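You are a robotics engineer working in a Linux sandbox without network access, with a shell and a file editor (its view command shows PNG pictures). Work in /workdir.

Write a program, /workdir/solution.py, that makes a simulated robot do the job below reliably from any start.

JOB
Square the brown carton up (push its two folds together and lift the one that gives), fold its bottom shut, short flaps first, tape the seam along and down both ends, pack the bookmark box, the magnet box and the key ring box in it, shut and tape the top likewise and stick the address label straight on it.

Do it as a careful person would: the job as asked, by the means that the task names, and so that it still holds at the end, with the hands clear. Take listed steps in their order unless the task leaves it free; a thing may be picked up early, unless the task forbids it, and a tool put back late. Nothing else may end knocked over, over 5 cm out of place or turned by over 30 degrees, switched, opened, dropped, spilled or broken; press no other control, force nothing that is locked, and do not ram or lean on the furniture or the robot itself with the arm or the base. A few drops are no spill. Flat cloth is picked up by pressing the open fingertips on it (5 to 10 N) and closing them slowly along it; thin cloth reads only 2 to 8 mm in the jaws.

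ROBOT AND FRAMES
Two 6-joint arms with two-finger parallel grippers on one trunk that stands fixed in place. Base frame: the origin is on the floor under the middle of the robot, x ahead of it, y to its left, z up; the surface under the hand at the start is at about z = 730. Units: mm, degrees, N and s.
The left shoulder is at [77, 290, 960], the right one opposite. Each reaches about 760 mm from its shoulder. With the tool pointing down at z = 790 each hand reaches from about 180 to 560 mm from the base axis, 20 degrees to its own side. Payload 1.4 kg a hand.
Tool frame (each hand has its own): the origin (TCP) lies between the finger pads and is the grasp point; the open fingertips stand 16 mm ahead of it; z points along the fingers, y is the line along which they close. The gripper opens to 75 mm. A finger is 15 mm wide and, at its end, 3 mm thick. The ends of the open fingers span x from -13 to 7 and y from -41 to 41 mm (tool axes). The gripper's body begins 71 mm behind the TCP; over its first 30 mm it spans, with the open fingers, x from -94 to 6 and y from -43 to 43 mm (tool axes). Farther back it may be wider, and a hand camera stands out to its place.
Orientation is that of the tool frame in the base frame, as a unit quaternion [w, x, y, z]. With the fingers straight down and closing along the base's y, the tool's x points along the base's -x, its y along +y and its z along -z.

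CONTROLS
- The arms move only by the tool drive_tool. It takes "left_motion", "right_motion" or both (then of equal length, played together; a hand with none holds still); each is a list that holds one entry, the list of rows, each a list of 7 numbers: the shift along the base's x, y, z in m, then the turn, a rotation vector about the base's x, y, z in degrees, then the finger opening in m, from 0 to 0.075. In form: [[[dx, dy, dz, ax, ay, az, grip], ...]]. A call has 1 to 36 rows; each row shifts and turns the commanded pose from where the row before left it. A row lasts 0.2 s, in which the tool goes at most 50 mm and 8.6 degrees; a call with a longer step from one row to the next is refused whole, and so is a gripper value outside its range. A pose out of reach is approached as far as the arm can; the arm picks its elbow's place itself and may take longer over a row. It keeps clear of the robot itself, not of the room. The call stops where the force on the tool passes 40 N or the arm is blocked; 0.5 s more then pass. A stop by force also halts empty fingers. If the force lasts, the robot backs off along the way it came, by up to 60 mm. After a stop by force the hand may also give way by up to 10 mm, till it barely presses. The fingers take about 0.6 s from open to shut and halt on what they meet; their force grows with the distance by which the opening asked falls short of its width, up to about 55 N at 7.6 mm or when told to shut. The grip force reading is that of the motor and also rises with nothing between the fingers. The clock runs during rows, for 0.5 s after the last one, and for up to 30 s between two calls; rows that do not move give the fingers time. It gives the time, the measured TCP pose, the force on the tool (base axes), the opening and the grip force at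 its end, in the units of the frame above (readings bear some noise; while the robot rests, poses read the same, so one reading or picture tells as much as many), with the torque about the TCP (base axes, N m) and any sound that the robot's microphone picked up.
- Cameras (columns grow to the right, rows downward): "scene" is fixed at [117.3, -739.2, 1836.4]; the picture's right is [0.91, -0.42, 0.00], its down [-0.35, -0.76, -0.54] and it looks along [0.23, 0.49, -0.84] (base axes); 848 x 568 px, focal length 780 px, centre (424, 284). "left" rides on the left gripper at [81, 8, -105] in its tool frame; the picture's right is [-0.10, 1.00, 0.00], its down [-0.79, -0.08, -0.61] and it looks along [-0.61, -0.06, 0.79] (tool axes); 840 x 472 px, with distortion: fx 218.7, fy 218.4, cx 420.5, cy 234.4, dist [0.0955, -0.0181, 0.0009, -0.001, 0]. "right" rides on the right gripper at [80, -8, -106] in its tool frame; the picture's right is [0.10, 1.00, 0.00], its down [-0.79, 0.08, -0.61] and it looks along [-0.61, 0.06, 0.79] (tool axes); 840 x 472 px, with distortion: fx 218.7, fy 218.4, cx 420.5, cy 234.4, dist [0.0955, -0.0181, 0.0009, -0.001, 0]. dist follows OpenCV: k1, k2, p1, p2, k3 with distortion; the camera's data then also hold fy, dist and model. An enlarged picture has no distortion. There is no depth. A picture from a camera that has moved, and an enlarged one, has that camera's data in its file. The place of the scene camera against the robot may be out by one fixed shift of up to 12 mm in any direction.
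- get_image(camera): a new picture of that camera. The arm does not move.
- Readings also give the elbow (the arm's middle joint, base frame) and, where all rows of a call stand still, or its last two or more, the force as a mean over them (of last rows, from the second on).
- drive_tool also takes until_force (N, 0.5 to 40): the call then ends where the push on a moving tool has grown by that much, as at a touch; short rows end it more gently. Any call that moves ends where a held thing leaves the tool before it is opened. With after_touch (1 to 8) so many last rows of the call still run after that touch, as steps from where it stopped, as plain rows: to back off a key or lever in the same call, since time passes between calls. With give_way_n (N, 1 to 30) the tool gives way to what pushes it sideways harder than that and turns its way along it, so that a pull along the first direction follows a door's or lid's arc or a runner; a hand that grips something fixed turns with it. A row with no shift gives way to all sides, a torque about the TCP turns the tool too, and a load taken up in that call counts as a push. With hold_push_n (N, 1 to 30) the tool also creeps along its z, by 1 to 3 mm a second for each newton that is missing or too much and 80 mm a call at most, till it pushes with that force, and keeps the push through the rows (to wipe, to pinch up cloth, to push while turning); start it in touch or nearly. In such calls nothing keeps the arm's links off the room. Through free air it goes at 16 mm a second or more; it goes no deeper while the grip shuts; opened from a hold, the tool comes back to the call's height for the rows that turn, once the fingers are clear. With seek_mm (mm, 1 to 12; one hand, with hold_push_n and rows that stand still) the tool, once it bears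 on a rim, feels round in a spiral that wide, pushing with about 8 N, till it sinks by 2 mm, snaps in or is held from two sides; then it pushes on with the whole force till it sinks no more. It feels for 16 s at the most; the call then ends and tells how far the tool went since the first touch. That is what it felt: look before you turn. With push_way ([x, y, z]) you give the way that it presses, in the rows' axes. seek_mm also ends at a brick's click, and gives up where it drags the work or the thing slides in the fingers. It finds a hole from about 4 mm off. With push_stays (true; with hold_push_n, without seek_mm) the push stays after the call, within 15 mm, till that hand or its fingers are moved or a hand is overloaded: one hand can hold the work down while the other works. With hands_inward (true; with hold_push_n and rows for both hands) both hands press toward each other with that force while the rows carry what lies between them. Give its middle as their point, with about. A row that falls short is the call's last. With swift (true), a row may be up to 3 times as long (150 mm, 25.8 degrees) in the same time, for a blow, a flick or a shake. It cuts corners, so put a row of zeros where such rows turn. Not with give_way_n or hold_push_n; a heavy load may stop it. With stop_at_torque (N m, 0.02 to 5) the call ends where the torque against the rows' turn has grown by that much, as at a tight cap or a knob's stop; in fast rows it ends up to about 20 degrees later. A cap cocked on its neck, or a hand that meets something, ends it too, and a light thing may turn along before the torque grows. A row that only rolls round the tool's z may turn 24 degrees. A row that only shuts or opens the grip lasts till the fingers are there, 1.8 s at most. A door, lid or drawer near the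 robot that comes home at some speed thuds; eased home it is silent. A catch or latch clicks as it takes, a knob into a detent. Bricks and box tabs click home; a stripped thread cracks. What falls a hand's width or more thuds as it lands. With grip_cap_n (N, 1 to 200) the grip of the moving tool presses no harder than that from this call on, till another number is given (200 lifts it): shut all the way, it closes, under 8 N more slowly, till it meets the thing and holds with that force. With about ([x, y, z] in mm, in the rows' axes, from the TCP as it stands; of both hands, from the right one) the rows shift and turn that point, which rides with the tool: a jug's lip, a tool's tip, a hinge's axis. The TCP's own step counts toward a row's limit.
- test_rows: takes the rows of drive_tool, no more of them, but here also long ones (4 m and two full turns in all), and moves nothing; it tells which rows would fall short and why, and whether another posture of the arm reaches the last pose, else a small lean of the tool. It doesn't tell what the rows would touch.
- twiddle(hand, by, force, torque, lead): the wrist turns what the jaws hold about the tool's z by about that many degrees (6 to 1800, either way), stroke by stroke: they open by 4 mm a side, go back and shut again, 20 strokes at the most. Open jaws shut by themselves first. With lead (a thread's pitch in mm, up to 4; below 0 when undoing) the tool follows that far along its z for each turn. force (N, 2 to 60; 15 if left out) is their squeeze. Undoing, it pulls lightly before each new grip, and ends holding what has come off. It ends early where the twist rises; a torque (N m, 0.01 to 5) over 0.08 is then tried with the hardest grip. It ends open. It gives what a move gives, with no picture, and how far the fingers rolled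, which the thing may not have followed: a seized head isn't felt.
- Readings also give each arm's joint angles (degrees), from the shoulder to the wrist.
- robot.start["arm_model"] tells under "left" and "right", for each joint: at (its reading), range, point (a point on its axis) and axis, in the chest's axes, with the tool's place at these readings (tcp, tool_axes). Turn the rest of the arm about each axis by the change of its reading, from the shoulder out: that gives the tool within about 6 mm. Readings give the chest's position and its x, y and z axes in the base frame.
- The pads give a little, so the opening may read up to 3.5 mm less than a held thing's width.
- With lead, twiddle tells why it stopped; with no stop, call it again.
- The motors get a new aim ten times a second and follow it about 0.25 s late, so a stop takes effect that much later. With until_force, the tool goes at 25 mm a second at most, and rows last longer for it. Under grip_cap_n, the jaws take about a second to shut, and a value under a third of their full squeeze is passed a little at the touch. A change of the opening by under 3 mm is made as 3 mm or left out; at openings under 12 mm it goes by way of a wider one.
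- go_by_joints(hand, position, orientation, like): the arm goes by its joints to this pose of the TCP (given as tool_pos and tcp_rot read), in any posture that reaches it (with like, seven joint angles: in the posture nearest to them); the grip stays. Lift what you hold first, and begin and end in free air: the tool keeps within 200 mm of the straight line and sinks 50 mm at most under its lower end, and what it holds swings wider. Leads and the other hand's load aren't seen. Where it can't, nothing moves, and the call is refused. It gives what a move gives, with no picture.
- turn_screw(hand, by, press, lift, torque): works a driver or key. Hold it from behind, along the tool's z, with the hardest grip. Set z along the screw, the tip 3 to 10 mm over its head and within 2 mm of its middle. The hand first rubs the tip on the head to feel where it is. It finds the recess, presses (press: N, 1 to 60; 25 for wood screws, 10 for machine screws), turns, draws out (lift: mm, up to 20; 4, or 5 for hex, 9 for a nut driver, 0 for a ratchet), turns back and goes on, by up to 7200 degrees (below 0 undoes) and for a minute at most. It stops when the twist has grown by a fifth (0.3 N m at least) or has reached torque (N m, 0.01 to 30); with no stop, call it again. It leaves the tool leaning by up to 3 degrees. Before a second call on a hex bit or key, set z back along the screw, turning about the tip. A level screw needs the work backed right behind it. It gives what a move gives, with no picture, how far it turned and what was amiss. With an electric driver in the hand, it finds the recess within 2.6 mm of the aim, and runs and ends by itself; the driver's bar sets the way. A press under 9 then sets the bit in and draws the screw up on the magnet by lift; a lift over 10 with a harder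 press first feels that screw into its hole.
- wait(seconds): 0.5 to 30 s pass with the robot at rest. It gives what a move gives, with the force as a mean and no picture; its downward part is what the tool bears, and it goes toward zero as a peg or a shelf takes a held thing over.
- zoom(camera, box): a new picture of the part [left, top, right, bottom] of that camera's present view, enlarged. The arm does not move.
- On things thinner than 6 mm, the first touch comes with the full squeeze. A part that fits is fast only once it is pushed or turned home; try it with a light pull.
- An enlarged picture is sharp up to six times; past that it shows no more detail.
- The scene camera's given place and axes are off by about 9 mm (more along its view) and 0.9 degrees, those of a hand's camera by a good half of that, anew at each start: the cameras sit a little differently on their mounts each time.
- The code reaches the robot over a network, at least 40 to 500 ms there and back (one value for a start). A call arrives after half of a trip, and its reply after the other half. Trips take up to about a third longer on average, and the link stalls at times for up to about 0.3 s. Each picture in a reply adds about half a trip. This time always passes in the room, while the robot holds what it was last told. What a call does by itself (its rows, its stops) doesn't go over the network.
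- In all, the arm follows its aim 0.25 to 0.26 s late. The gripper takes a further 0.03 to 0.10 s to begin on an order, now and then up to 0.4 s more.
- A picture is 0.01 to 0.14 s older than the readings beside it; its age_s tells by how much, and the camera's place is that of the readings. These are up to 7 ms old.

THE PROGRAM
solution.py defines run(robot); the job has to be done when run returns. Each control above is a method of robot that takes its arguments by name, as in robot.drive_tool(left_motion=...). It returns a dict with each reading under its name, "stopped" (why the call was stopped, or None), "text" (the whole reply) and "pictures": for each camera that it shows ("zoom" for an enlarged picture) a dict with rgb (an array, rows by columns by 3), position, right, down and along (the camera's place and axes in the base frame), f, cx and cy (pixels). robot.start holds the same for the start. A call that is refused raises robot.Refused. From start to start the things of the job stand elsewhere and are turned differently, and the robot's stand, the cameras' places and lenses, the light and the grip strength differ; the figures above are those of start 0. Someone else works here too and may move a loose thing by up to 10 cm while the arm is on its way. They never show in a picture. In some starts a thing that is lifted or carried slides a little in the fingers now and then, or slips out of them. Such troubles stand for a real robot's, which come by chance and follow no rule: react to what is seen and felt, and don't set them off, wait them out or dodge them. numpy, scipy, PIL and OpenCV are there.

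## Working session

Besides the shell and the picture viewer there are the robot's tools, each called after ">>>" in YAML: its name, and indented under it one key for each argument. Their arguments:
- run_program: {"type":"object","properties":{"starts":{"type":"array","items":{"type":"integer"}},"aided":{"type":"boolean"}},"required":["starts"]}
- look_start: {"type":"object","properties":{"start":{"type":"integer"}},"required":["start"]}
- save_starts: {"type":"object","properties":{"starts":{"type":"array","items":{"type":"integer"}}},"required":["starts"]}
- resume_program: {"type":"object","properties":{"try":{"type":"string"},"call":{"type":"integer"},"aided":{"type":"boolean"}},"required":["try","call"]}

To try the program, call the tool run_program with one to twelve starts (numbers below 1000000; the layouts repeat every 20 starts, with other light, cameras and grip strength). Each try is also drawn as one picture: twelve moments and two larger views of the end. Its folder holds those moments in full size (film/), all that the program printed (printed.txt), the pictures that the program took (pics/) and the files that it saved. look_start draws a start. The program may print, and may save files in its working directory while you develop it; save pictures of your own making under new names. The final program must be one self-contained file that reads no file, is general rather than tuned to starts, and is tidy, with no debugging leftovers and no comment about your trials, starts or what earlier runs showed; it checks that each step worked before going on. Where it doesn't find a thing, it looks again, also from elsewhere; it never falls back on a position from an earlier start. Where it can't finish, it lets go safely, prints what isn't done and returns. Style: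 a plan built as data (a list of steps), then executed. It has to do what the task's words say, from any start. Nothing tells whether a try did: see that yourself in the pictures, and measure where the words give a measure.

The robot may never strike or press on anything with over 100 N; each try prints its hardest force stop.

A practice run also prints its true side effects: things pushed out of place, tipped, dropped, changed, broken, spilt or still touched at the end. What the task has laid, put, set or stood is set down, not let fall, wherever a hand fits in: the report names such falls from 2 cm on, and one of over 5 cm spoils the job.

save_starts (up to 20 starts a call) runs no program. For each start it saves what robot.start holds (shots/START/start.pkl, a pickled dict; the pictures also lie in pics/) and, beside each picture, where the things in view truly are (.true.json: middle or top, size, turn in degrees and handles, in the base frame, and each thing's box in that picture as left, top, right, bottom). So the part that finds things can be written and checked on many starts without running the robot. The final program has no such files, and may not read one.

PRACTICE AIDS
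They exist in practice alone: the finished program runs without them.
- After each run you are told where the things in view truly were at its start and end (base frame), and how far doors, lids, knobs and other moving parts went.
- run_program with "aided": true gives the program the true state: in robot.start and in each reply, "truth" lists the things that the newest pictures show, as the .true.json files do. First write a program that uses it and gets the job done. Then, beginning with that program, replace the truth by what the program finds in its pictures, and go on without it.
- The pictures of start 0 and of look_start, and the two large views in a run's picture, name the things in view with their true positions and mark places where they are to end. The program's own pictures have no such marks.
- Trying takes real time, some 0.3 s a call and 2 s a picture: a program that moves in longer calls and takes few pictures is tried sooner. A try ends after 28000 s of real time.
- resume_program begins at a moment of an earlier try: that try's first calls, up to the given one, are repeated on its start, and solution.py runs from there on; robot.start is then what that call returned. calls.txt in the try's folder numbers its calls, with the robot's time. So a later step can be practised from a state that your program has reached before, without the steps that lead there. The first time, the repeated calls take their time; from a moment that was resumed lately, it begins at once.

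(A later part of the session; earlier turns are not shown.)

```bash
cd /workdir; cat fin/b_rig.py
```

```text
# ---------------------------------------------------------------- the arms

NO_PUSH = vec(0, 0, 0)
FINGER = np.array([[x, 1.5 + (16 - z) * 0.13, z, 1.5 + (16 - z) * 0.13] for z in (14, 7, -2, -13, -27, -44, -63)
                   for x in np.linspace(4, -11 - (16 - z) * 0.9, 3 + (16 - z) // 20)])
GRIPPER = np.array([[x, y, -86, 17] for x in (-80, -56, -32, -8) for y in (-29, 0, 29)]
                   + [[-2, y, -68, 12] for y in (-24, 0, 24)]
                   + [[-44, 0, -122, 34], [0, 0, -118, 14], [30, 0, -118, 14], [58, 0, -116, 14]], float)
TOOL_BALLS, ARM_BALLS = 2 * len(FINGER) + len(GRIPPER) + 1, 16
ARMS_APART = 20  # what the robot itself wants between its arms, beyond their bulk
SLIGHT = (7, 3)  # by so many mm and degrees a row may fall short
REACH_PER_DEGREE = vec(9, 9, 6, 4.5, 3.2, 2.2)
PLATE_FRONT, PLATE_Z = 161, (796, 860)  # the plate on which the arms stand
ROBOT_BODY = [spanning((-160, -420, PLATE_Z[0]), (PLATE_FRONT, 420, PLATE_Z[1])), spanning((-80, -45, 850), (10, 45, 1900)),
              spanning((-140, -150, 0), (95, 150, 800)), *(spanning((10, y - 50, 850), (112, y + 50, 980)) for y in (300, -300))]
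OWN_BODY = stacked(ROBOT_BODY)


@dataclass(frozen=True)
class Aim:
    """Where a hand is to be, and with what force it is to push there at a point of the tool."""
    tcp: np.ndarray
    rotation: np.ndarray
    grip: float
    push: np.ndarray = field(default_factory=NO_PUSH.copy)
    at: np.ndarray = field(default_factory=TIP.copy)

    @property
    def point(self):
        return self.tcp + self.rotation @ self.at

    def moved(self, shift):
        return replace(self, tcp=self.tcp + shift, push=NO_PUSH)

    def up(self, height):
        return self.moved(height * UP)

    def back(self, length):
        return self.moved(-length * self.rotation[:, 2])

    def gripping(self, grip):
        return replace(self, grip=grip)

    def pushing(self, force):
        return replace(self, push=np.asarray(force, float))

    def toward(self, other, share):
        def mix(a, b):
            return a + (b - a) * share
        rotation = spin(turn_of(other.rotation @ self.rotation.T) * share) @ self.rotation
        return Aim(mix(self.tcp, other.tcp), rotation, other.grip, mix(self.push, other.push), mix(self.at, other.at))


def tip_at(point, rotation, grip=0.0, at=TIP):
    return Aim(point - rotation @ at, rotation, grip, at=at)


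def balls(hand, links, grip, cargo=None):
    """The bulk of an arm, as rows of x, y, z and radius."""
    finger = FINGER + (0, grip / 2, 0, 0)
    tool = [finger, finger * (1, -1, 1, 1), GRIPPER, [[84, 8 * SIDE[hand], -110, 22]]]
    tool = np.vstack(tool if cargo is None else tool + [cargo.bulk])
    tool[:, :3] = tool[:, :3] @ links.rotation.T + links.tcp
    _, shoulder, elbow, forearm_end, wrist, _ = links.points
    along, motor = links.frames[2][:, 0], links.frames[3][:, 2]
    arm = [(*wrist, 35), (*(wrist + 60 * motor), 40), (*((wrist + forearm_end) / 2 + 20 * motor), 32), (*elbow, 58)]
    arm += [(*(forearm_end - d * along), 38 if d in (0, 240) else 34) for d in range(0, 241, 40)]
    arm += [(*(shoulder + (elbow - shoulder) * share), 42) for share in (0, 0.2, 0.4, 0.6, 0.8)]
    return np.vstack([tool, arm])


def apart(a, b):
    return (cdist(a[:, :3], b[:, :3]) - a[:, 3:] - b[:, 3]).min()


class Arm:
    """One arm: its model, what it was last told, and what it holds."""

    def __init__(self, hand, start):
        picture = start["pictures"][hand]
        self.hand, self.reading = hand, start
        tcp, rotation = self.sent = self.read_pose()
        facing = axes(np.array(picture["along"]), np.array(picture["right"]))
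        self.model = ArmModel(hand, rotation.T @ (picture["position"] - tcp), rotation.T @ facing)
        self.trim = np.zeros(6)
        self.cargo = None  # what it holds, in the tool frame
        self.aim = Aim(tcp, rotation, 75.0)
        self.aim = self.here()

    def read(self, name):
        return self.reading[f"{self.hand}_{name}"]

    def read_pose(self):
        w, x, y, z = self.read("tcp_rot")
        return vec(*self.read("tool_pos")), Rotation.from_quat([x, y, z, w]).as_matrix()

    def read_joints(self):
        return vec(*self.read("joint angles"))[[0, 1, 3, 4, 5, 6]]

    def loaded_joints(self):
        """The joints as read, less what the links bend under the load and the push."""
        q = self.read_joints()
        return q - self.model.flex * self.torques(q, self.aim)

    def joints(self):
        q = self.loaded_joints()
        return q + self.model.error(q)

    def pose(self, q=None):
        return self.model.links(self.joints() if q is None else q)[3:]

    def here(self):
        """The aim that asks for nothing but the present pose."""
        return Aim(*self.pose(), self.aim.grip, at=self.aim.at)

    def gap(self):
        return self.read("finger_gap")

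    def bulk(self, q=None, grip=None):
        links = self.model.links(self.joints() if q is None else q)
        return balls(self.hand, links, self.gap() if grip is None else grip, self.cargo)

    def room(self, q, grip, own, solids):
        """The distance of the arm's bulk from the solids, and from the robot's body as the robot itself reckons it."""
        least = (gaps(own[:-5, :3], solids) - own[:-5, 3]).min()
        if (gaps(own[:-5, :3], OWN_BODY) - own[:-5, 3]).min() > 50:
            return least
        read = balls(self.hand, chain(self.hand, q - self.model.error(q)), grip)[:-5]
        return min(least, (gaps(read[:, :3], OWN_BODY) - read[:, 3]).min() - 2)

    def solve(self, aim):
        """True joint angles for an aim, and how many degrees they stay off the limits."""
        q, margin = self.model.inverse(aim.tcp, aim.rotation)
        if q is None:
            return None, margin
        q_read = q - self.model.offsets
        return q, min((q_read - LIMITS[:, 0]).min(), (LIMITS[:, 1] - q_read).min(), q[2] - 18)

    def torques(self, q, aim):
        """What the joints have to bear for the load and the push."""
        links = self.model.links(q)
        torque = joint_torques(links, aim.point, aim.push)
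        if self.cargo is not None:
            torque += joint_torques(links, self.cargo.carried(aim).at(*self.cargo.balance), self.cargo.weight * UP)
        return torque

    def command(self, aim):
        """The pose to ask for, so that the hand truly gets to the aim."""
        q, margin = self.solve(aim)
        if margin < -4:
            raise Trouble(f"the {self.hand} hand can't reach {aim.tcp.round()}")
        give = self.torques(q, aim) * (np.degrees(1 / STIFFNESS) + self.model.flex)
        return forward(self.hand, q - self.model.error(q) + self.trim + give)

    def correct(self, share, blocked=NO_PUSH):
        """Trims the command by a share of what the hand is off, except along a blocked direction."""
        aim = self.aim.moved(blocked * np.dot(self.here().point - self.aim.point, blocked))
        wanted = self.solve(aim)[0]
        if wanted is not None:
            self.trim = self.trim + share * (wanted - self.joints())


class Rig:
    """Moves the arms in true coordinates, round the things that stand in the room."""

    def __init__(self, robot):
        self.robot = robot
        self.arms = {hand: Arm(hand, robot.start) for hand in HANDS}
        self.things = {}
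        self.heard = []
        self.random = np.random.default_rng(0)

    def __getitem__(self, hand):
        return self.arms[hand]

    def solids(self, *without, extra=()):
        standing = [b for name, thing in self.things.items() if name not in without for b in thing.blocks()]
        return stacked(ROBOT_BODY + standing + list(extra))

    def take_reading(self, reply):
        for arm in self.arms.values():
            arm.reading = {name: value for name, value in reply.items() if name.startswith(arm.hand + "_")}
        self.heard += re.findall(r"[a-z]+", " ".join(re.findall(r"heard: (.*)", reply["text"])))

    # -- straight moves

    def send(self, tracks, **options):
        """Plays equally long lists of aims. Gives the reason for a stop, if any."""
        poses = {hand: [self[hand].sent] + [self[hand].command(aim) for aim in track] for hand, track in tracks.items()}
        count = len(next(iter(tracks.values())))
        plan = []
        for i in range(count):
            ends = {hand: (Aim(*poses[hand][i], 0), Aim(*poses[hand][i + 1], tracks[hand][i].grip)) for hand in tracks}
            parts = max(rows_between(a, b, 49, 8.5) for a, b in ends.values())
            plan += [(i, {hand: a.toward(b, (k + 1) / parts) for hand, (a, b) in ends.items()}) for k in range(parts)]
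        for first in range(0, len(plan), 36):
            batch = plan[first:first + 36]
            lines = {hand: [Aim(*self[hand].sent, 0)] + [row[hand] for _, row in batch] for hand in tracks}
            motions = {f"{hand}_motion": [[row_of(a, b) for a, b in zip(line, line[1:])]]
                       for hand, line in lines.items()}
            reply = self.robot.drive_tool(**motions, **options)
            self.take_reading(reply)
            stop = reply["stopped"] or next((line for line in reply["text"].splitlines() if "out of reach" in line), None)
            shortfalls = np.array(re.findall(r"short by ([0-9.]+) mm and ([0-9.]+) degrees", reply["text"]), float)
            slight = not reply["stopped"] and len(shortfalls) and (shortfalls <= SLIGHT).all()
            for hand, line in lines.items():
                self.book(self[hand], line, tracks[hand][batch[-1][0]], stop if not slight or f"{hand} hand" in stop else None)
                self[hand].aim = tracks[hand][batch[-1][0]] if slight else self[hand].aim
            if stop and not slight:
                for hand in set(HANDS) - set(tracks):
                    self[hand].sent = self[hand].read_pose()
                return stop
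        return None

    def brace(self, hand):
        """A stop slackens the idle hand too: this takes its push or its load up again."""
        if any(self[hand].aim.push) or self[hand].cargo is not None:
            self.send({hand: [self[hand].aim]})

    @staticmethod
    def book(arm, line, aim, stop):
        """Notes where a call has left the commanded pose."""
        if not stop:
            arm.sent, arm.aim = (line[-1].tcp, line[-1].rotation), aim
            return
        arm.sent = arm.read_pose()
        if "on the row's line" in stop:
            spots = [a.toward(b, share) for a, b in zip(line, line[1:]) for share in np.linspace(0, 1, 11)]
            nearest = min(spots, key=lambda spot: norm(spot.tcp - arm.sent[0]))
            arm.sent = nearest.tcp, nearest.rotation
        arm.aim = aim
        arm.aim = arm.here()

    def move(self, *steps, speed=25, turn=7, touch=None, loose=False, **options):
        """Goes straight through the steps, each a dict of aims by hand; speed and turn are per row.

        With touch (N) it ends at a touch and tells whether there was one. With loose, it goes on
        when something that lay between the fingers leaves them.
        """
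        latest = {hand: self[hand].aim for step in steps for hand in step}
        tracks = {hand: [] for hand in latest}
        for step in steps:
            goal = {**latest, **step}
            count = max(rows_between(latest[hand], goal[hand], speed, turn) for hand in goal)
            for hand in goal:
                tracks[hand] += [latest[hand].toward(goal[hand], (i + 1) / count) for i in range(count)]
            latest = goal
        if touch:
            options["until_force"] = touch
        stop, idle = self.send(tracks, **options), set(HANDS) - set(tracks)
        while stop and loose and "left the tool" in stop:
            for hand in idle:
                self.brace(hand)
            done = int(np.argmin(sum(cdist([self[hand].aim.tcp], [aim.tcp for aim in track])[0]
                                     for hand, track in tracks.items())))
            done = min(done + 1, len(next(iter(tracks.values()))) - 1)
            tracks = {hand: track[done:] for hand, track in tracks.items()}
            stop = self.send(tracks, **options)
        if stop and not (touch and "as much as was asked" in stop):
            raise Trouble(stop.split(";")[0])
        for hand in idle if stop else ():
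            self.brace(hand)
        return bool(stop)

    def grip(self, hands, opening, force=200):
        """Opens or shuts the fingers where they are."""
        step = {hand: self[hand].aim.gripping(opening) for hand in hands}
        self.move(step, loose=True, grip_cap_n=force)

    def settle(self, *hands):
        """Makes up for friction in the joints, until the hands are at their aims."""
        for _ in range(2):
            off = [hand for hand in hands if rows_between(self[hand].here(), self[hand].aim, 1.2, 0.7) > 1]
            if not off:
                return
            for hand in off:
                self[hand].correct(0.85)
            self.move({hand: self[hand].aim for hand in off})

    def feel_down(self, hand, depth, force=4):
        """Lowers the hand to a touch and gives the aim there."""
        if not self.move({hand: self[hand].aim.up(-depth)}, speed=4, touch=force):
            raise Trouble(f"the {hand} hand found nothing under it")
        return self[hand].aim

    # -- moves through free air

    def clearance(self, hand, q, grip, solids, other):
        own = self[hand].bulk(q, grip)
        return min(self[hand].room(q, grip, own, solids), apart(own, other) - ARMS_APART)

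    def ease(self, moments, without=(), floor=-math.inf):
        """The least margin over some moments, in mm to anything; a degree to a joint's limit counts as 3.

        A moment is a dict of aims by hand. Under "at" it may have a thing that the fingertips work on:
        to that and to the table, the fingers may come the nearer the nearer their tips are. Under
        "cargo" it may have what the hands hold, by hand.
        """
        least, solved = math.inf, []
        for moment in moments:
            joints = {}
            for hand in moment.keys() & HANDS:
                joints[hand], margin = self[hand].solve(moment[hand])
                least = min(least, 3 * margin if margin > 0 else margin - 200)
                if least <= floor or joints[hand] is None:
                    return least
            solved.append((moment, joints))
        solids, table = self.solids("table", *without), self.things["table"].blocks()
        for moment, joints in solved:
            worked, bulks = stacked(table + (moment["at"].blocks() if "at" in moment else [])), []
            for hand, q in joints.items():
                aim = moment[hand]
                own = balls(hand, self[hand].model.links(q), aim.grip, moment.get("cargo", {}).get(hand))
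                depth = np.linalg.norm(((own[:, :3] - aim.tcp) @ aim.rotation - TIP)[:, ::2], axis=1)
                depth[TOOL_BALLS:len(own) - ARM_BALLS] = 0
                close = (gaps(own[:, :3], worked).min(0) - own[:, 3]) * np.maximum(1, 90 / np.maximum(depth, 1))
                least = min(least, close[depth > 26].min(), self[hand].room(q, aim.grip, own, solids))
                bulks.append(own)
            if len(bulks) > 1:
                least = min(least, apart(*bulks))
            if least <= floor:
                break
        return least

    def route(self, hand, goal, solids, other, distance, room=28.0):
        """Joint angles of a way that keeps clear of everything and ends at that distance from the other arm, or None."""
        arm = self[hand]
        low, high = LIMITS.T + arm.model.offsets + [[1], [-1]]
        first, (last, margin) = np.clip(arm.joints(), low, high), arm.solve(goal)
        grip = max(goal.grip, arm.gap())
        if margin < -1 or apart(arm.bulk(last, grip), other) < distance:
            return None
        ends = [(q, self.clearance(hand, q, grip, solids, other) - 3) for q in (first, last)]

        def free(a, b):
            count = math.ceil(span(a, b) / 18)
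            for i in self.random.permutation(count):
                q = a + (b - a) * (i + 1) / count
                needed = min(room, *(least + 0.08 * span(q, end) for end, least in ends))
                if self.clearance(hand, q, grip, solids, other) < needed:
                    return False
            return True

        def sample(spread):
            q = first + (last - first) * self.random.random() + spread * (self.random.normal(size=6) * 20 - (0, 12, 0, 0, 0, 0))
            return np.clip(q, np.maximum(low, (-95, -60, 25, -88, 2, -118)), np.minimum(high, (100, 90, 165, 88, 178, 118)))

        return connect(first, last, free, sample)

    def travel(self, goals, without=(), speed=42):
        """Takes the hands to their goals through free air, one after the other."""
        solids = self.solids(*without)
        for order in itertools.permutations(goals):
            bulks, routes = {hand: self[hand].bulk() for hand in HANDS}, {}
            for hand in order:
                routes[hand] = self.route(hand, goals[hand], solids, bulks[OTHER[hand]], 0 if hand == order[-1] else 45)
                if routes[hand] is None:
                    break
                bulks[hand] = self[hand].bulk(routes[hand][-1], goals[hand].grip)
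            else:
                for hand, route in routes.items():
                    self.follow(hand, route, goals[hand], speed)
                return
        raise Blocked(f"no free way for the {' and '.join(goals)} hand")

    def follow(self, hand, route, goal, speed):
        arm, track = self[hand], []
        for a, b in zip(route, route[1:]):
            spots = [Aim(*arm.pose(a + (b - a) * share), goal.grip) for share in np.linspace(0, 1, 9)]
            count = math.ceil(sum(max(norm(u.tcp - v.tcp) / speed, norm(turn_of(u.rotation @ v.rotation.T)) * 5.4 / speed)
                                  for u, v in zip(spots, spots[1:])) + 1e-6)
            track += [Aim(*arm.pose(a + (b - a) * (i + 1) / count), goal.grip) for i in range(count)]
            track.append(track[-1])
        track[-1] = goal
        arm.trim = np.zeros(6)
        shutting = len(track) // 2 * (goal.grip < arm.gap() - 25)  # the robot checks a call with the fingers as they are
        for part in filter(None, (track[:shutting], track[shutting:])):
            stop = self.send({hand: part})
            if stop:
                raise (Blocked if "the other arm" in stop else Trouble)(stop.split(";")[0])
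        if arm.cargo is None and rows_between(Aim(*arm.sent, 0), Aim(*arm.read_pose(), 0), 3, 1.5) > 1:
            arm.sent = arm.read_pose()
            self.move({hand: goal})


def rows_between(a, b, speed, turn):
    angle = norm(turn_of(b.rotation @ a.rotation.T))
    return max(1, math.ceil(max(norm(b.tcp - a.tcp) / speed, angle / turn) - 1e-6))


def row_of(a, b):
    return [*((b.tcp - a.tcp) / 1000).tolist(), *turn_of(b.rotation @ a.rotation.T).tolist(), float(b.grip) / 1000]


def span(a, b):
    """Roughly how far an arm sweeps between two sets of joint angles (mm)."""
    return norm((a - b) * REACH_PER_DEGREE)


def connect(first, last, free, sample, tries=500):
    """Grows a tree of free moves from each end until they meet, then cuts the corners."""
    if free(first, last):
        return [first, last]
    trees = [[first]], [[last]]

    def nearest(tree, q):
        return min(tree, key=lambda branch: span(branch[-1], q))

    for attempt in range(tries):
        side, q = attempt % 2, sample(min(2.0, 0.4 + attempt / 100))
        branch = nearest(trees[side], q)
        q = branch[-1] + (q - branch[-1]) * min(1, (120 if attempt % 4 > 1 else 400) / max(span(q, branch[-1]), 1))
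        if not free(branch[-1], q):
            continue
        trees[side].append(branch + [q])
        rest = nearest(trees[1 - side], q)
        if free(q, rest[-1]):
            way = branch + [q] + rest[::-1]
            way, short, i = way[::-1] if side else way, [first], 0
            while i < len(way) - 1:
                i = next(j for j in range(len(way) - 1, i, -1) if j == i + 1 or free(way[i], way[j]))
                short.append(way[i])
            return short
    return None
```

```bash
cd /workdir; grep -l "CFG" runs/*/printed.txt | head; for f in $(grep -l "CFG" runs/*/printed.txt | head -3); do echo == $f; cut -c1-180 $f | head -70; done; cat dev/t6.py dev/t7.py | head -70
```

```text
def run(robot):
    b=Bot(robot); b.look('left');b.look('right')
    t=b.truth['brown carton']; Q=Rz(t['yaw']+90); A=V(*t['centre'][:2],730)+Q@[0,110,0]
    RL=Q@Ry(-27)@tool(-90); RR=Q@Rx(22)@tool(0)
    pl=A+Q@[-144,-125,0]-RL@TIP; pr=A+Q@[-55,-392,0]-RR@TIP
    b.go(dict(left=(pl+[0,0,150],RL,0),right=(pr+[0,0,150],RR,0)),dict(left=(pl+[0,0,15],),right=(pr+[0,0,15],)),tag='over')
    touch(b,'right'); shift(b,'right',[0,0,2])
    touch(b,'left'); shift(b,'left',[0,0,7]); shift(b,'left',[20,0,0],v=4,tag='in')
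    touch(b,'left'); b.show('pin'); p,R=b.pose('left'); b.go(dict(left=loaded('left',p+[0,0,-1],R,[0,0,-14])),tag='pin')
    b.go(dict(right=(b.cmd['right'][0]+[-2,18,0],)),v=3,tag='right in')
    p0=b.cmd['right'][0]
    for th in (5,10,15,20,25,40,60,80,95,110):
        t=np.radians(th); 
        b.go(dict(right=(p0+Q@[-4,160*(1-np.cos(t))+5,160*np.sin(t)],Q@Rx(22-min(20,max(0,th-50)*.5))@tool(0))),v=6,tag=f'th{th}')
        if th in (25,110): b.look()
        if th==40 and b.truth['left wall']['now']<5: b.look(); return
    b.go(dict(right=(b.cmd['right'][0]+[0,-80,0],)),v=6,tag='release')
    b.go(dict(right=(b.cmd['right'][0]+[0,-60,-30],)),v=6,tag='release')
    b.look()
    b.wait(3); b.show('w'); b.wait(10); b.show('w')
def run(robot):
    b=Bot(robot)
    b.go(dict(right=(V(300,-500,960),tool(-20,10),75)),tag='look'); b.look('right')
    print([k for k in b.truth]); 
    k=[k for k in b.truth if 'gun' in k or 'tape' in k]
    for n in k: print(b.truth[n])
    t=b.truth[k[0]]; c=V(*t['centre']); Q=Rz(t['yaw'])
    def view(cam,at,size):
        d=unit(at-cam); r=unit(np.cross(d,[0,0,1])) if abs(d[2])<.99 else -Q[:,1]
        best=None
        for a in range(0,360,15):
            rr=rv(d*a)@r; dn=np.cross(d,rr)
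            C=np.column_stack([rr,dn,d]); Ct=np.column_stack([unit([.1,1,0]),unit([-.79,.08,-.61]),unit([-.61,.06,.79])])
            R=Rot.from_matrix(C@Ct.T).as_matrix(); p=cam-R@[80,-8,-106]; q,m=ik('right',p,R)
            if q is None: continue
            low=min((p+R@x)[2] for x in([0,0,16],[-94,0,-71],[0,41,16],[0,-41,16]))
            if low<800 or (rv(d*a)@r)@r<-2: continue
            m=min(m,20)-abs((a+180)%360-180)/30
            if best is None or m>best[0]: best=(m,p,R)
        if best is None or best[0]<-5: print('no view',cam); return
        b.go(dict(right=(best[1],best[2],75)),tag='v')
        s=218*size/np.linalg.norm(at-cam)
        b.look('right',[420-s*.89,234-s*.5,420+s*.89,234+s*.5])
    view(c+[0,0,230],c,260)
    view(c+Q@[80,0,190],c+Q@[100,0,0],130)
    view(c+Q@[90,130,170],c+Q@[110,0,0],150)
    view(c+Q@[60,-130,170],c+Q@[110,0,0],150)
    view(c+Q@[-100,-120,170],c+Q@[-30,0,0],200)
    view(c+Q@[190,-20,190],c+Q@[110,0,0],150)
```

```bash
cd /workdir; sed -n '/^class Carton/,$p' fin/d_things.py; sed -n 1,60p fin/d_things.py
```

```text
class Carton(Thing):
    """The carton. Its z points to the end that is worked on, its y to the left along the seam.

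    shear is the angle between its walls (90 when square). flaps holds how far the four flaps at
    that end are folded in, under the same for all those at the other end, and taped whether
    the seam at that end is.
    """
    shear: float = 90.0
    flaps: tuple = (0.0, 0.0, 0.0, 0.0)
    under: float = 0.0
    taped: bool = False
    spacing = 16

    @property
    def upright(self):
        return bool(self.rotation[2, 2] > 0.5)

    def flap(self, side):
        return self.flaps[SIDES.index(side)]

    def folded(self, **angles):
        return replace(self, flaps=tuple(angles.get(side, angle) for side, angle in zip(SIDES, self.flaps)))

    def sprung(self):
        """The same carton with nothing holding its flaps down."""
        far, near = (angle * (0.57 if angle > 60 else 1) for angle in (self.flap("far"), self.flap("near")))
        shorts = {side: min(self.flap(side), 68 if far < 25 else 89) for side in HANDS}
        return replace(self.folded(far=far, near=near, **shorts), taped=False)

    def varied(self, name, amount):
        if name in SIDES:
            fixed = self.taped or (name == "near" and not self.upright)
            return self if fixed else self.folded(**{name: self.flap(name) + amount})
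        if name == "shear":
            return replace(self, shear=self.shear + amount) if self.upright else self.sheared(self.shear + amount)
        return super().varied(name, amount).resting() if name == "pitch" else super().varied(name, amount)

    def resting(self):
        """The same carton, set down on the table."""
        lowest = (np.reshape(self.edges(), (-1, 3)) @ self.rotation[2]).min()
        return replace(self, centre=at_height(self.centre, TABLE_Z - lowest + 1.7 * (self.under > 45 or not self.upright)))

    def left_fold(self):
        """Of the lying carton: the middle of the fold on its left that lies on the table."""
        return at_height(self.at(0, 110 + 80 * cos_sin(self.shear)[0], 0), TABLE_Z)

    def sheared(self, shear):
        """The lying carton at another shear, with its lower wall where it is."""
        other = replace(self, shear=shear).resting()
        return replace(other, centre=other.centre + self.left_fold() - other.left_fold())

    def turned_about(self):
        """The same carton, seen with its left and right exchanged."""
        return replace(self, rotation=self.rotation @ rz(180), flaps=self.flaps[2:] + self.flaps[:2])

    def wall(self, side):
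        """A wall's middle, its outward normal, the way along it, its half length and half height."""
        c, s = cos_sin(self.shear)
        sign = 1 if side in ("far", "left") else -1
        if side in ("far", "near"):
            return sign * vec(80 * s + 1.7, -80 * c, 0), sign * vec(1, 0, 0), sign * vec(0, 1, 0), 110 + 1.7 * s, 51
        along = vec(-80 * s - 1.7, 80 * c, 0)
        return sign * vec(0, 110 + 1.7 * s, 0), sign * vec(c, s, 0), sign * unit(along), norm(along), 47

    def flap_frame(self, side, angle=None, end=1):
        """The middle of a flap's hinge, and axes: out of the flap, along the hinge, up the flap."""
        middle, out, along, _, height = self.wall(side)
        c, s = cos_sin((self.flap(side) if end > 0 else self.under) if angle is None else angle)
        up = c * end * UP - s * out
        return middle + end * height * UP, np.column_stack([np.cross(along, up), along, up])

    def on_flap(self, side, angle, reach, along=0.0, lift=0.0):
        """A point of a flap folded by that angle: from its hinge, to its left, and off its outer face."""
        hinge, frame = self.flap_frame(side, angle)
        return self.at(*(hinge + frame @ (lift, along, reach)))

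    def parts(self):
        parts = []
        for side in SIDES:
            middle, _, along, half, height = self.wall(side)
            parts.append(block(middle, np.column_stack([np.cross(along, UP), along, UP]), (1.7, half, height)))
            for end in (1, -1):
                hinge, frame = self.flap_frame(side, end=end)
                parts.append(block(hinge + frame[:, 2] * FLAP / 2, frame, (1.7, half - 3.5, FLAP / 2)))
        return parts

    def edges(self):
        edges = []
        for side in SIDES:
            middle, _, along, half, _ = self.wall(side)
            edges.append((middle + half * along - 47 * UP, middle + half * along + 47 * UP))
            for end in (1, -1):
                hinge, frame = self.flap_frame(side, end=end)
                edges += loop(*(hinge + frame @ (0, k * (half - 3.5), reach)
                                for k, reach in ((1, 0), (-1, 0), (-1, FLAP), (1, FLAP))))
        return edges

    def sharp(self):
        sharp = []
        for side, angle in zip(SIDES, self.flaps):
            sharp.append(self.shear > 25 or side in ("left", "right"))
            for bend, taped in ((angle, self.taped), (self.under, self.under > 45)):
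                sharp += [bend > 25, True, not taped and (bend < 88 or side in ("far", "near")), True]
        return np.array(sharp)


# ---------------------------------------------------------------- the things

def loop(*corners):
    return list(zip(corners, corners[1:] + corners[:1]))


def rectangle(x, y, half_x, half_y, z):
    return loop(*(vec(x + i * half_x, y + j * half_y, z) for i, j in ((1, 1), (1, -1), (-1, -1), (-1, 1))))


def circle(x, y, radius, z, parts=16):
    return loop(*(vec(x, y, z) + radius * rz(360 * k / parts)[:, 0] for k in range(parts)))


def cuboid(x, y, half_x, half_y, low, high):
    foot, top = rectangle(x, y, half_x, half_y, low), rectangle(x, y, half_x, half_y, high)
    return top + foot + [(a[0], b[0]) for a, b in zip(foot, top)]


@dataclass(frozen=True)
class Thing:
    """Something with a pose, edges to be seen and blocks to be kept clear of."""
    centre: np.ndarray
    rotation: np.ndarray
    spacing, weight, balance = 12, 0.0, (0, 0, 0)

    @property
    def yaw(self):
        return wrap(heading(self.rotation[:, 1]) - 90)

    def at(self, x, y, z):
        return self.centre + self.rotation @ (x, y, z)

    def placed(self, spot, yaw):
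        return replace(self, centre=at_height(spot, self.centre[2]), rotation=rz(yaw - self.yaw) @ self.rotation)

    def seen_from(self, aim):
        """The thing in the frame of a tool."""
        return replace(self, centre=(self.centre - aim.tcp) @ aim.rotation, rotation=aim.rotation.T @ self.rotation)

    def carried(self, aim):
        """A thing given in the frame of a tool, in the base frame."""
        return replace(self, centre=aim.tcp + aim.rotation @ self.centre, rotation=aim.rotation @ self.rotation)

    def aim_for(self, target, grip=0.0):
        """For a thing given in the frame of a tool: the aim that brings it to the target's pose."""
        rotation = target.rotation @ self.rotation.T
        return Aim(target.centre - rotation @ self.centre, rotation, grip)

    @cached_property
    def outline(self):
        """Points along all of its edges."""
        points = [np.linspace(a, b, 2 + int(norm(b - a) / 30)) for a, b in self.edges()]
        return np.vstack(points) @ self.rotation.T + self.centre

    @cached_property
    def bulk(self):
        return np.column_stack([self.outline, np.full(len(self.outline), 3)])
```

```bash
cd /workdir; ls runs | head -30 | tr '\n' ' '; grep -c . runs/00[6-9]*/printed.txt runs/01[0-5]*/printed.txt; grep -il "F30\|F24" runs/0[01]*/printed.txt runs/0[01]*/log.txt 2>/dev/null
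```

```text
002_start3 003_start10 004_start10 005_start10 006_start10 007_start10 008_start10 009_start10 010_start10 011_start10 012_start7 013_start7 014_start10 015_start7 016_start7 017_start7 018_start7 019_start7 020_start7 021_start7 022_start7 023_start7 024_start7 025_start7 026_start7 027_start7 028_start7 029_start7 030_start7 031_start7 runs/006_start10/printed.txt:0
runs/007_start10/printed.txt:0
runs/008_start10/printed.txt:0
runs/009_start10/printed.txt:0
runs/010_start10/printed.txt:0
runs/011_start10/printed.txt:0
runs/012_start7/printed.txt:0
runs/013_start7/printed.txt:0
runs/014_start10/printed.txt:0
runs/015_start7/printed.txt:0
runs/010_start10/log.txt
```

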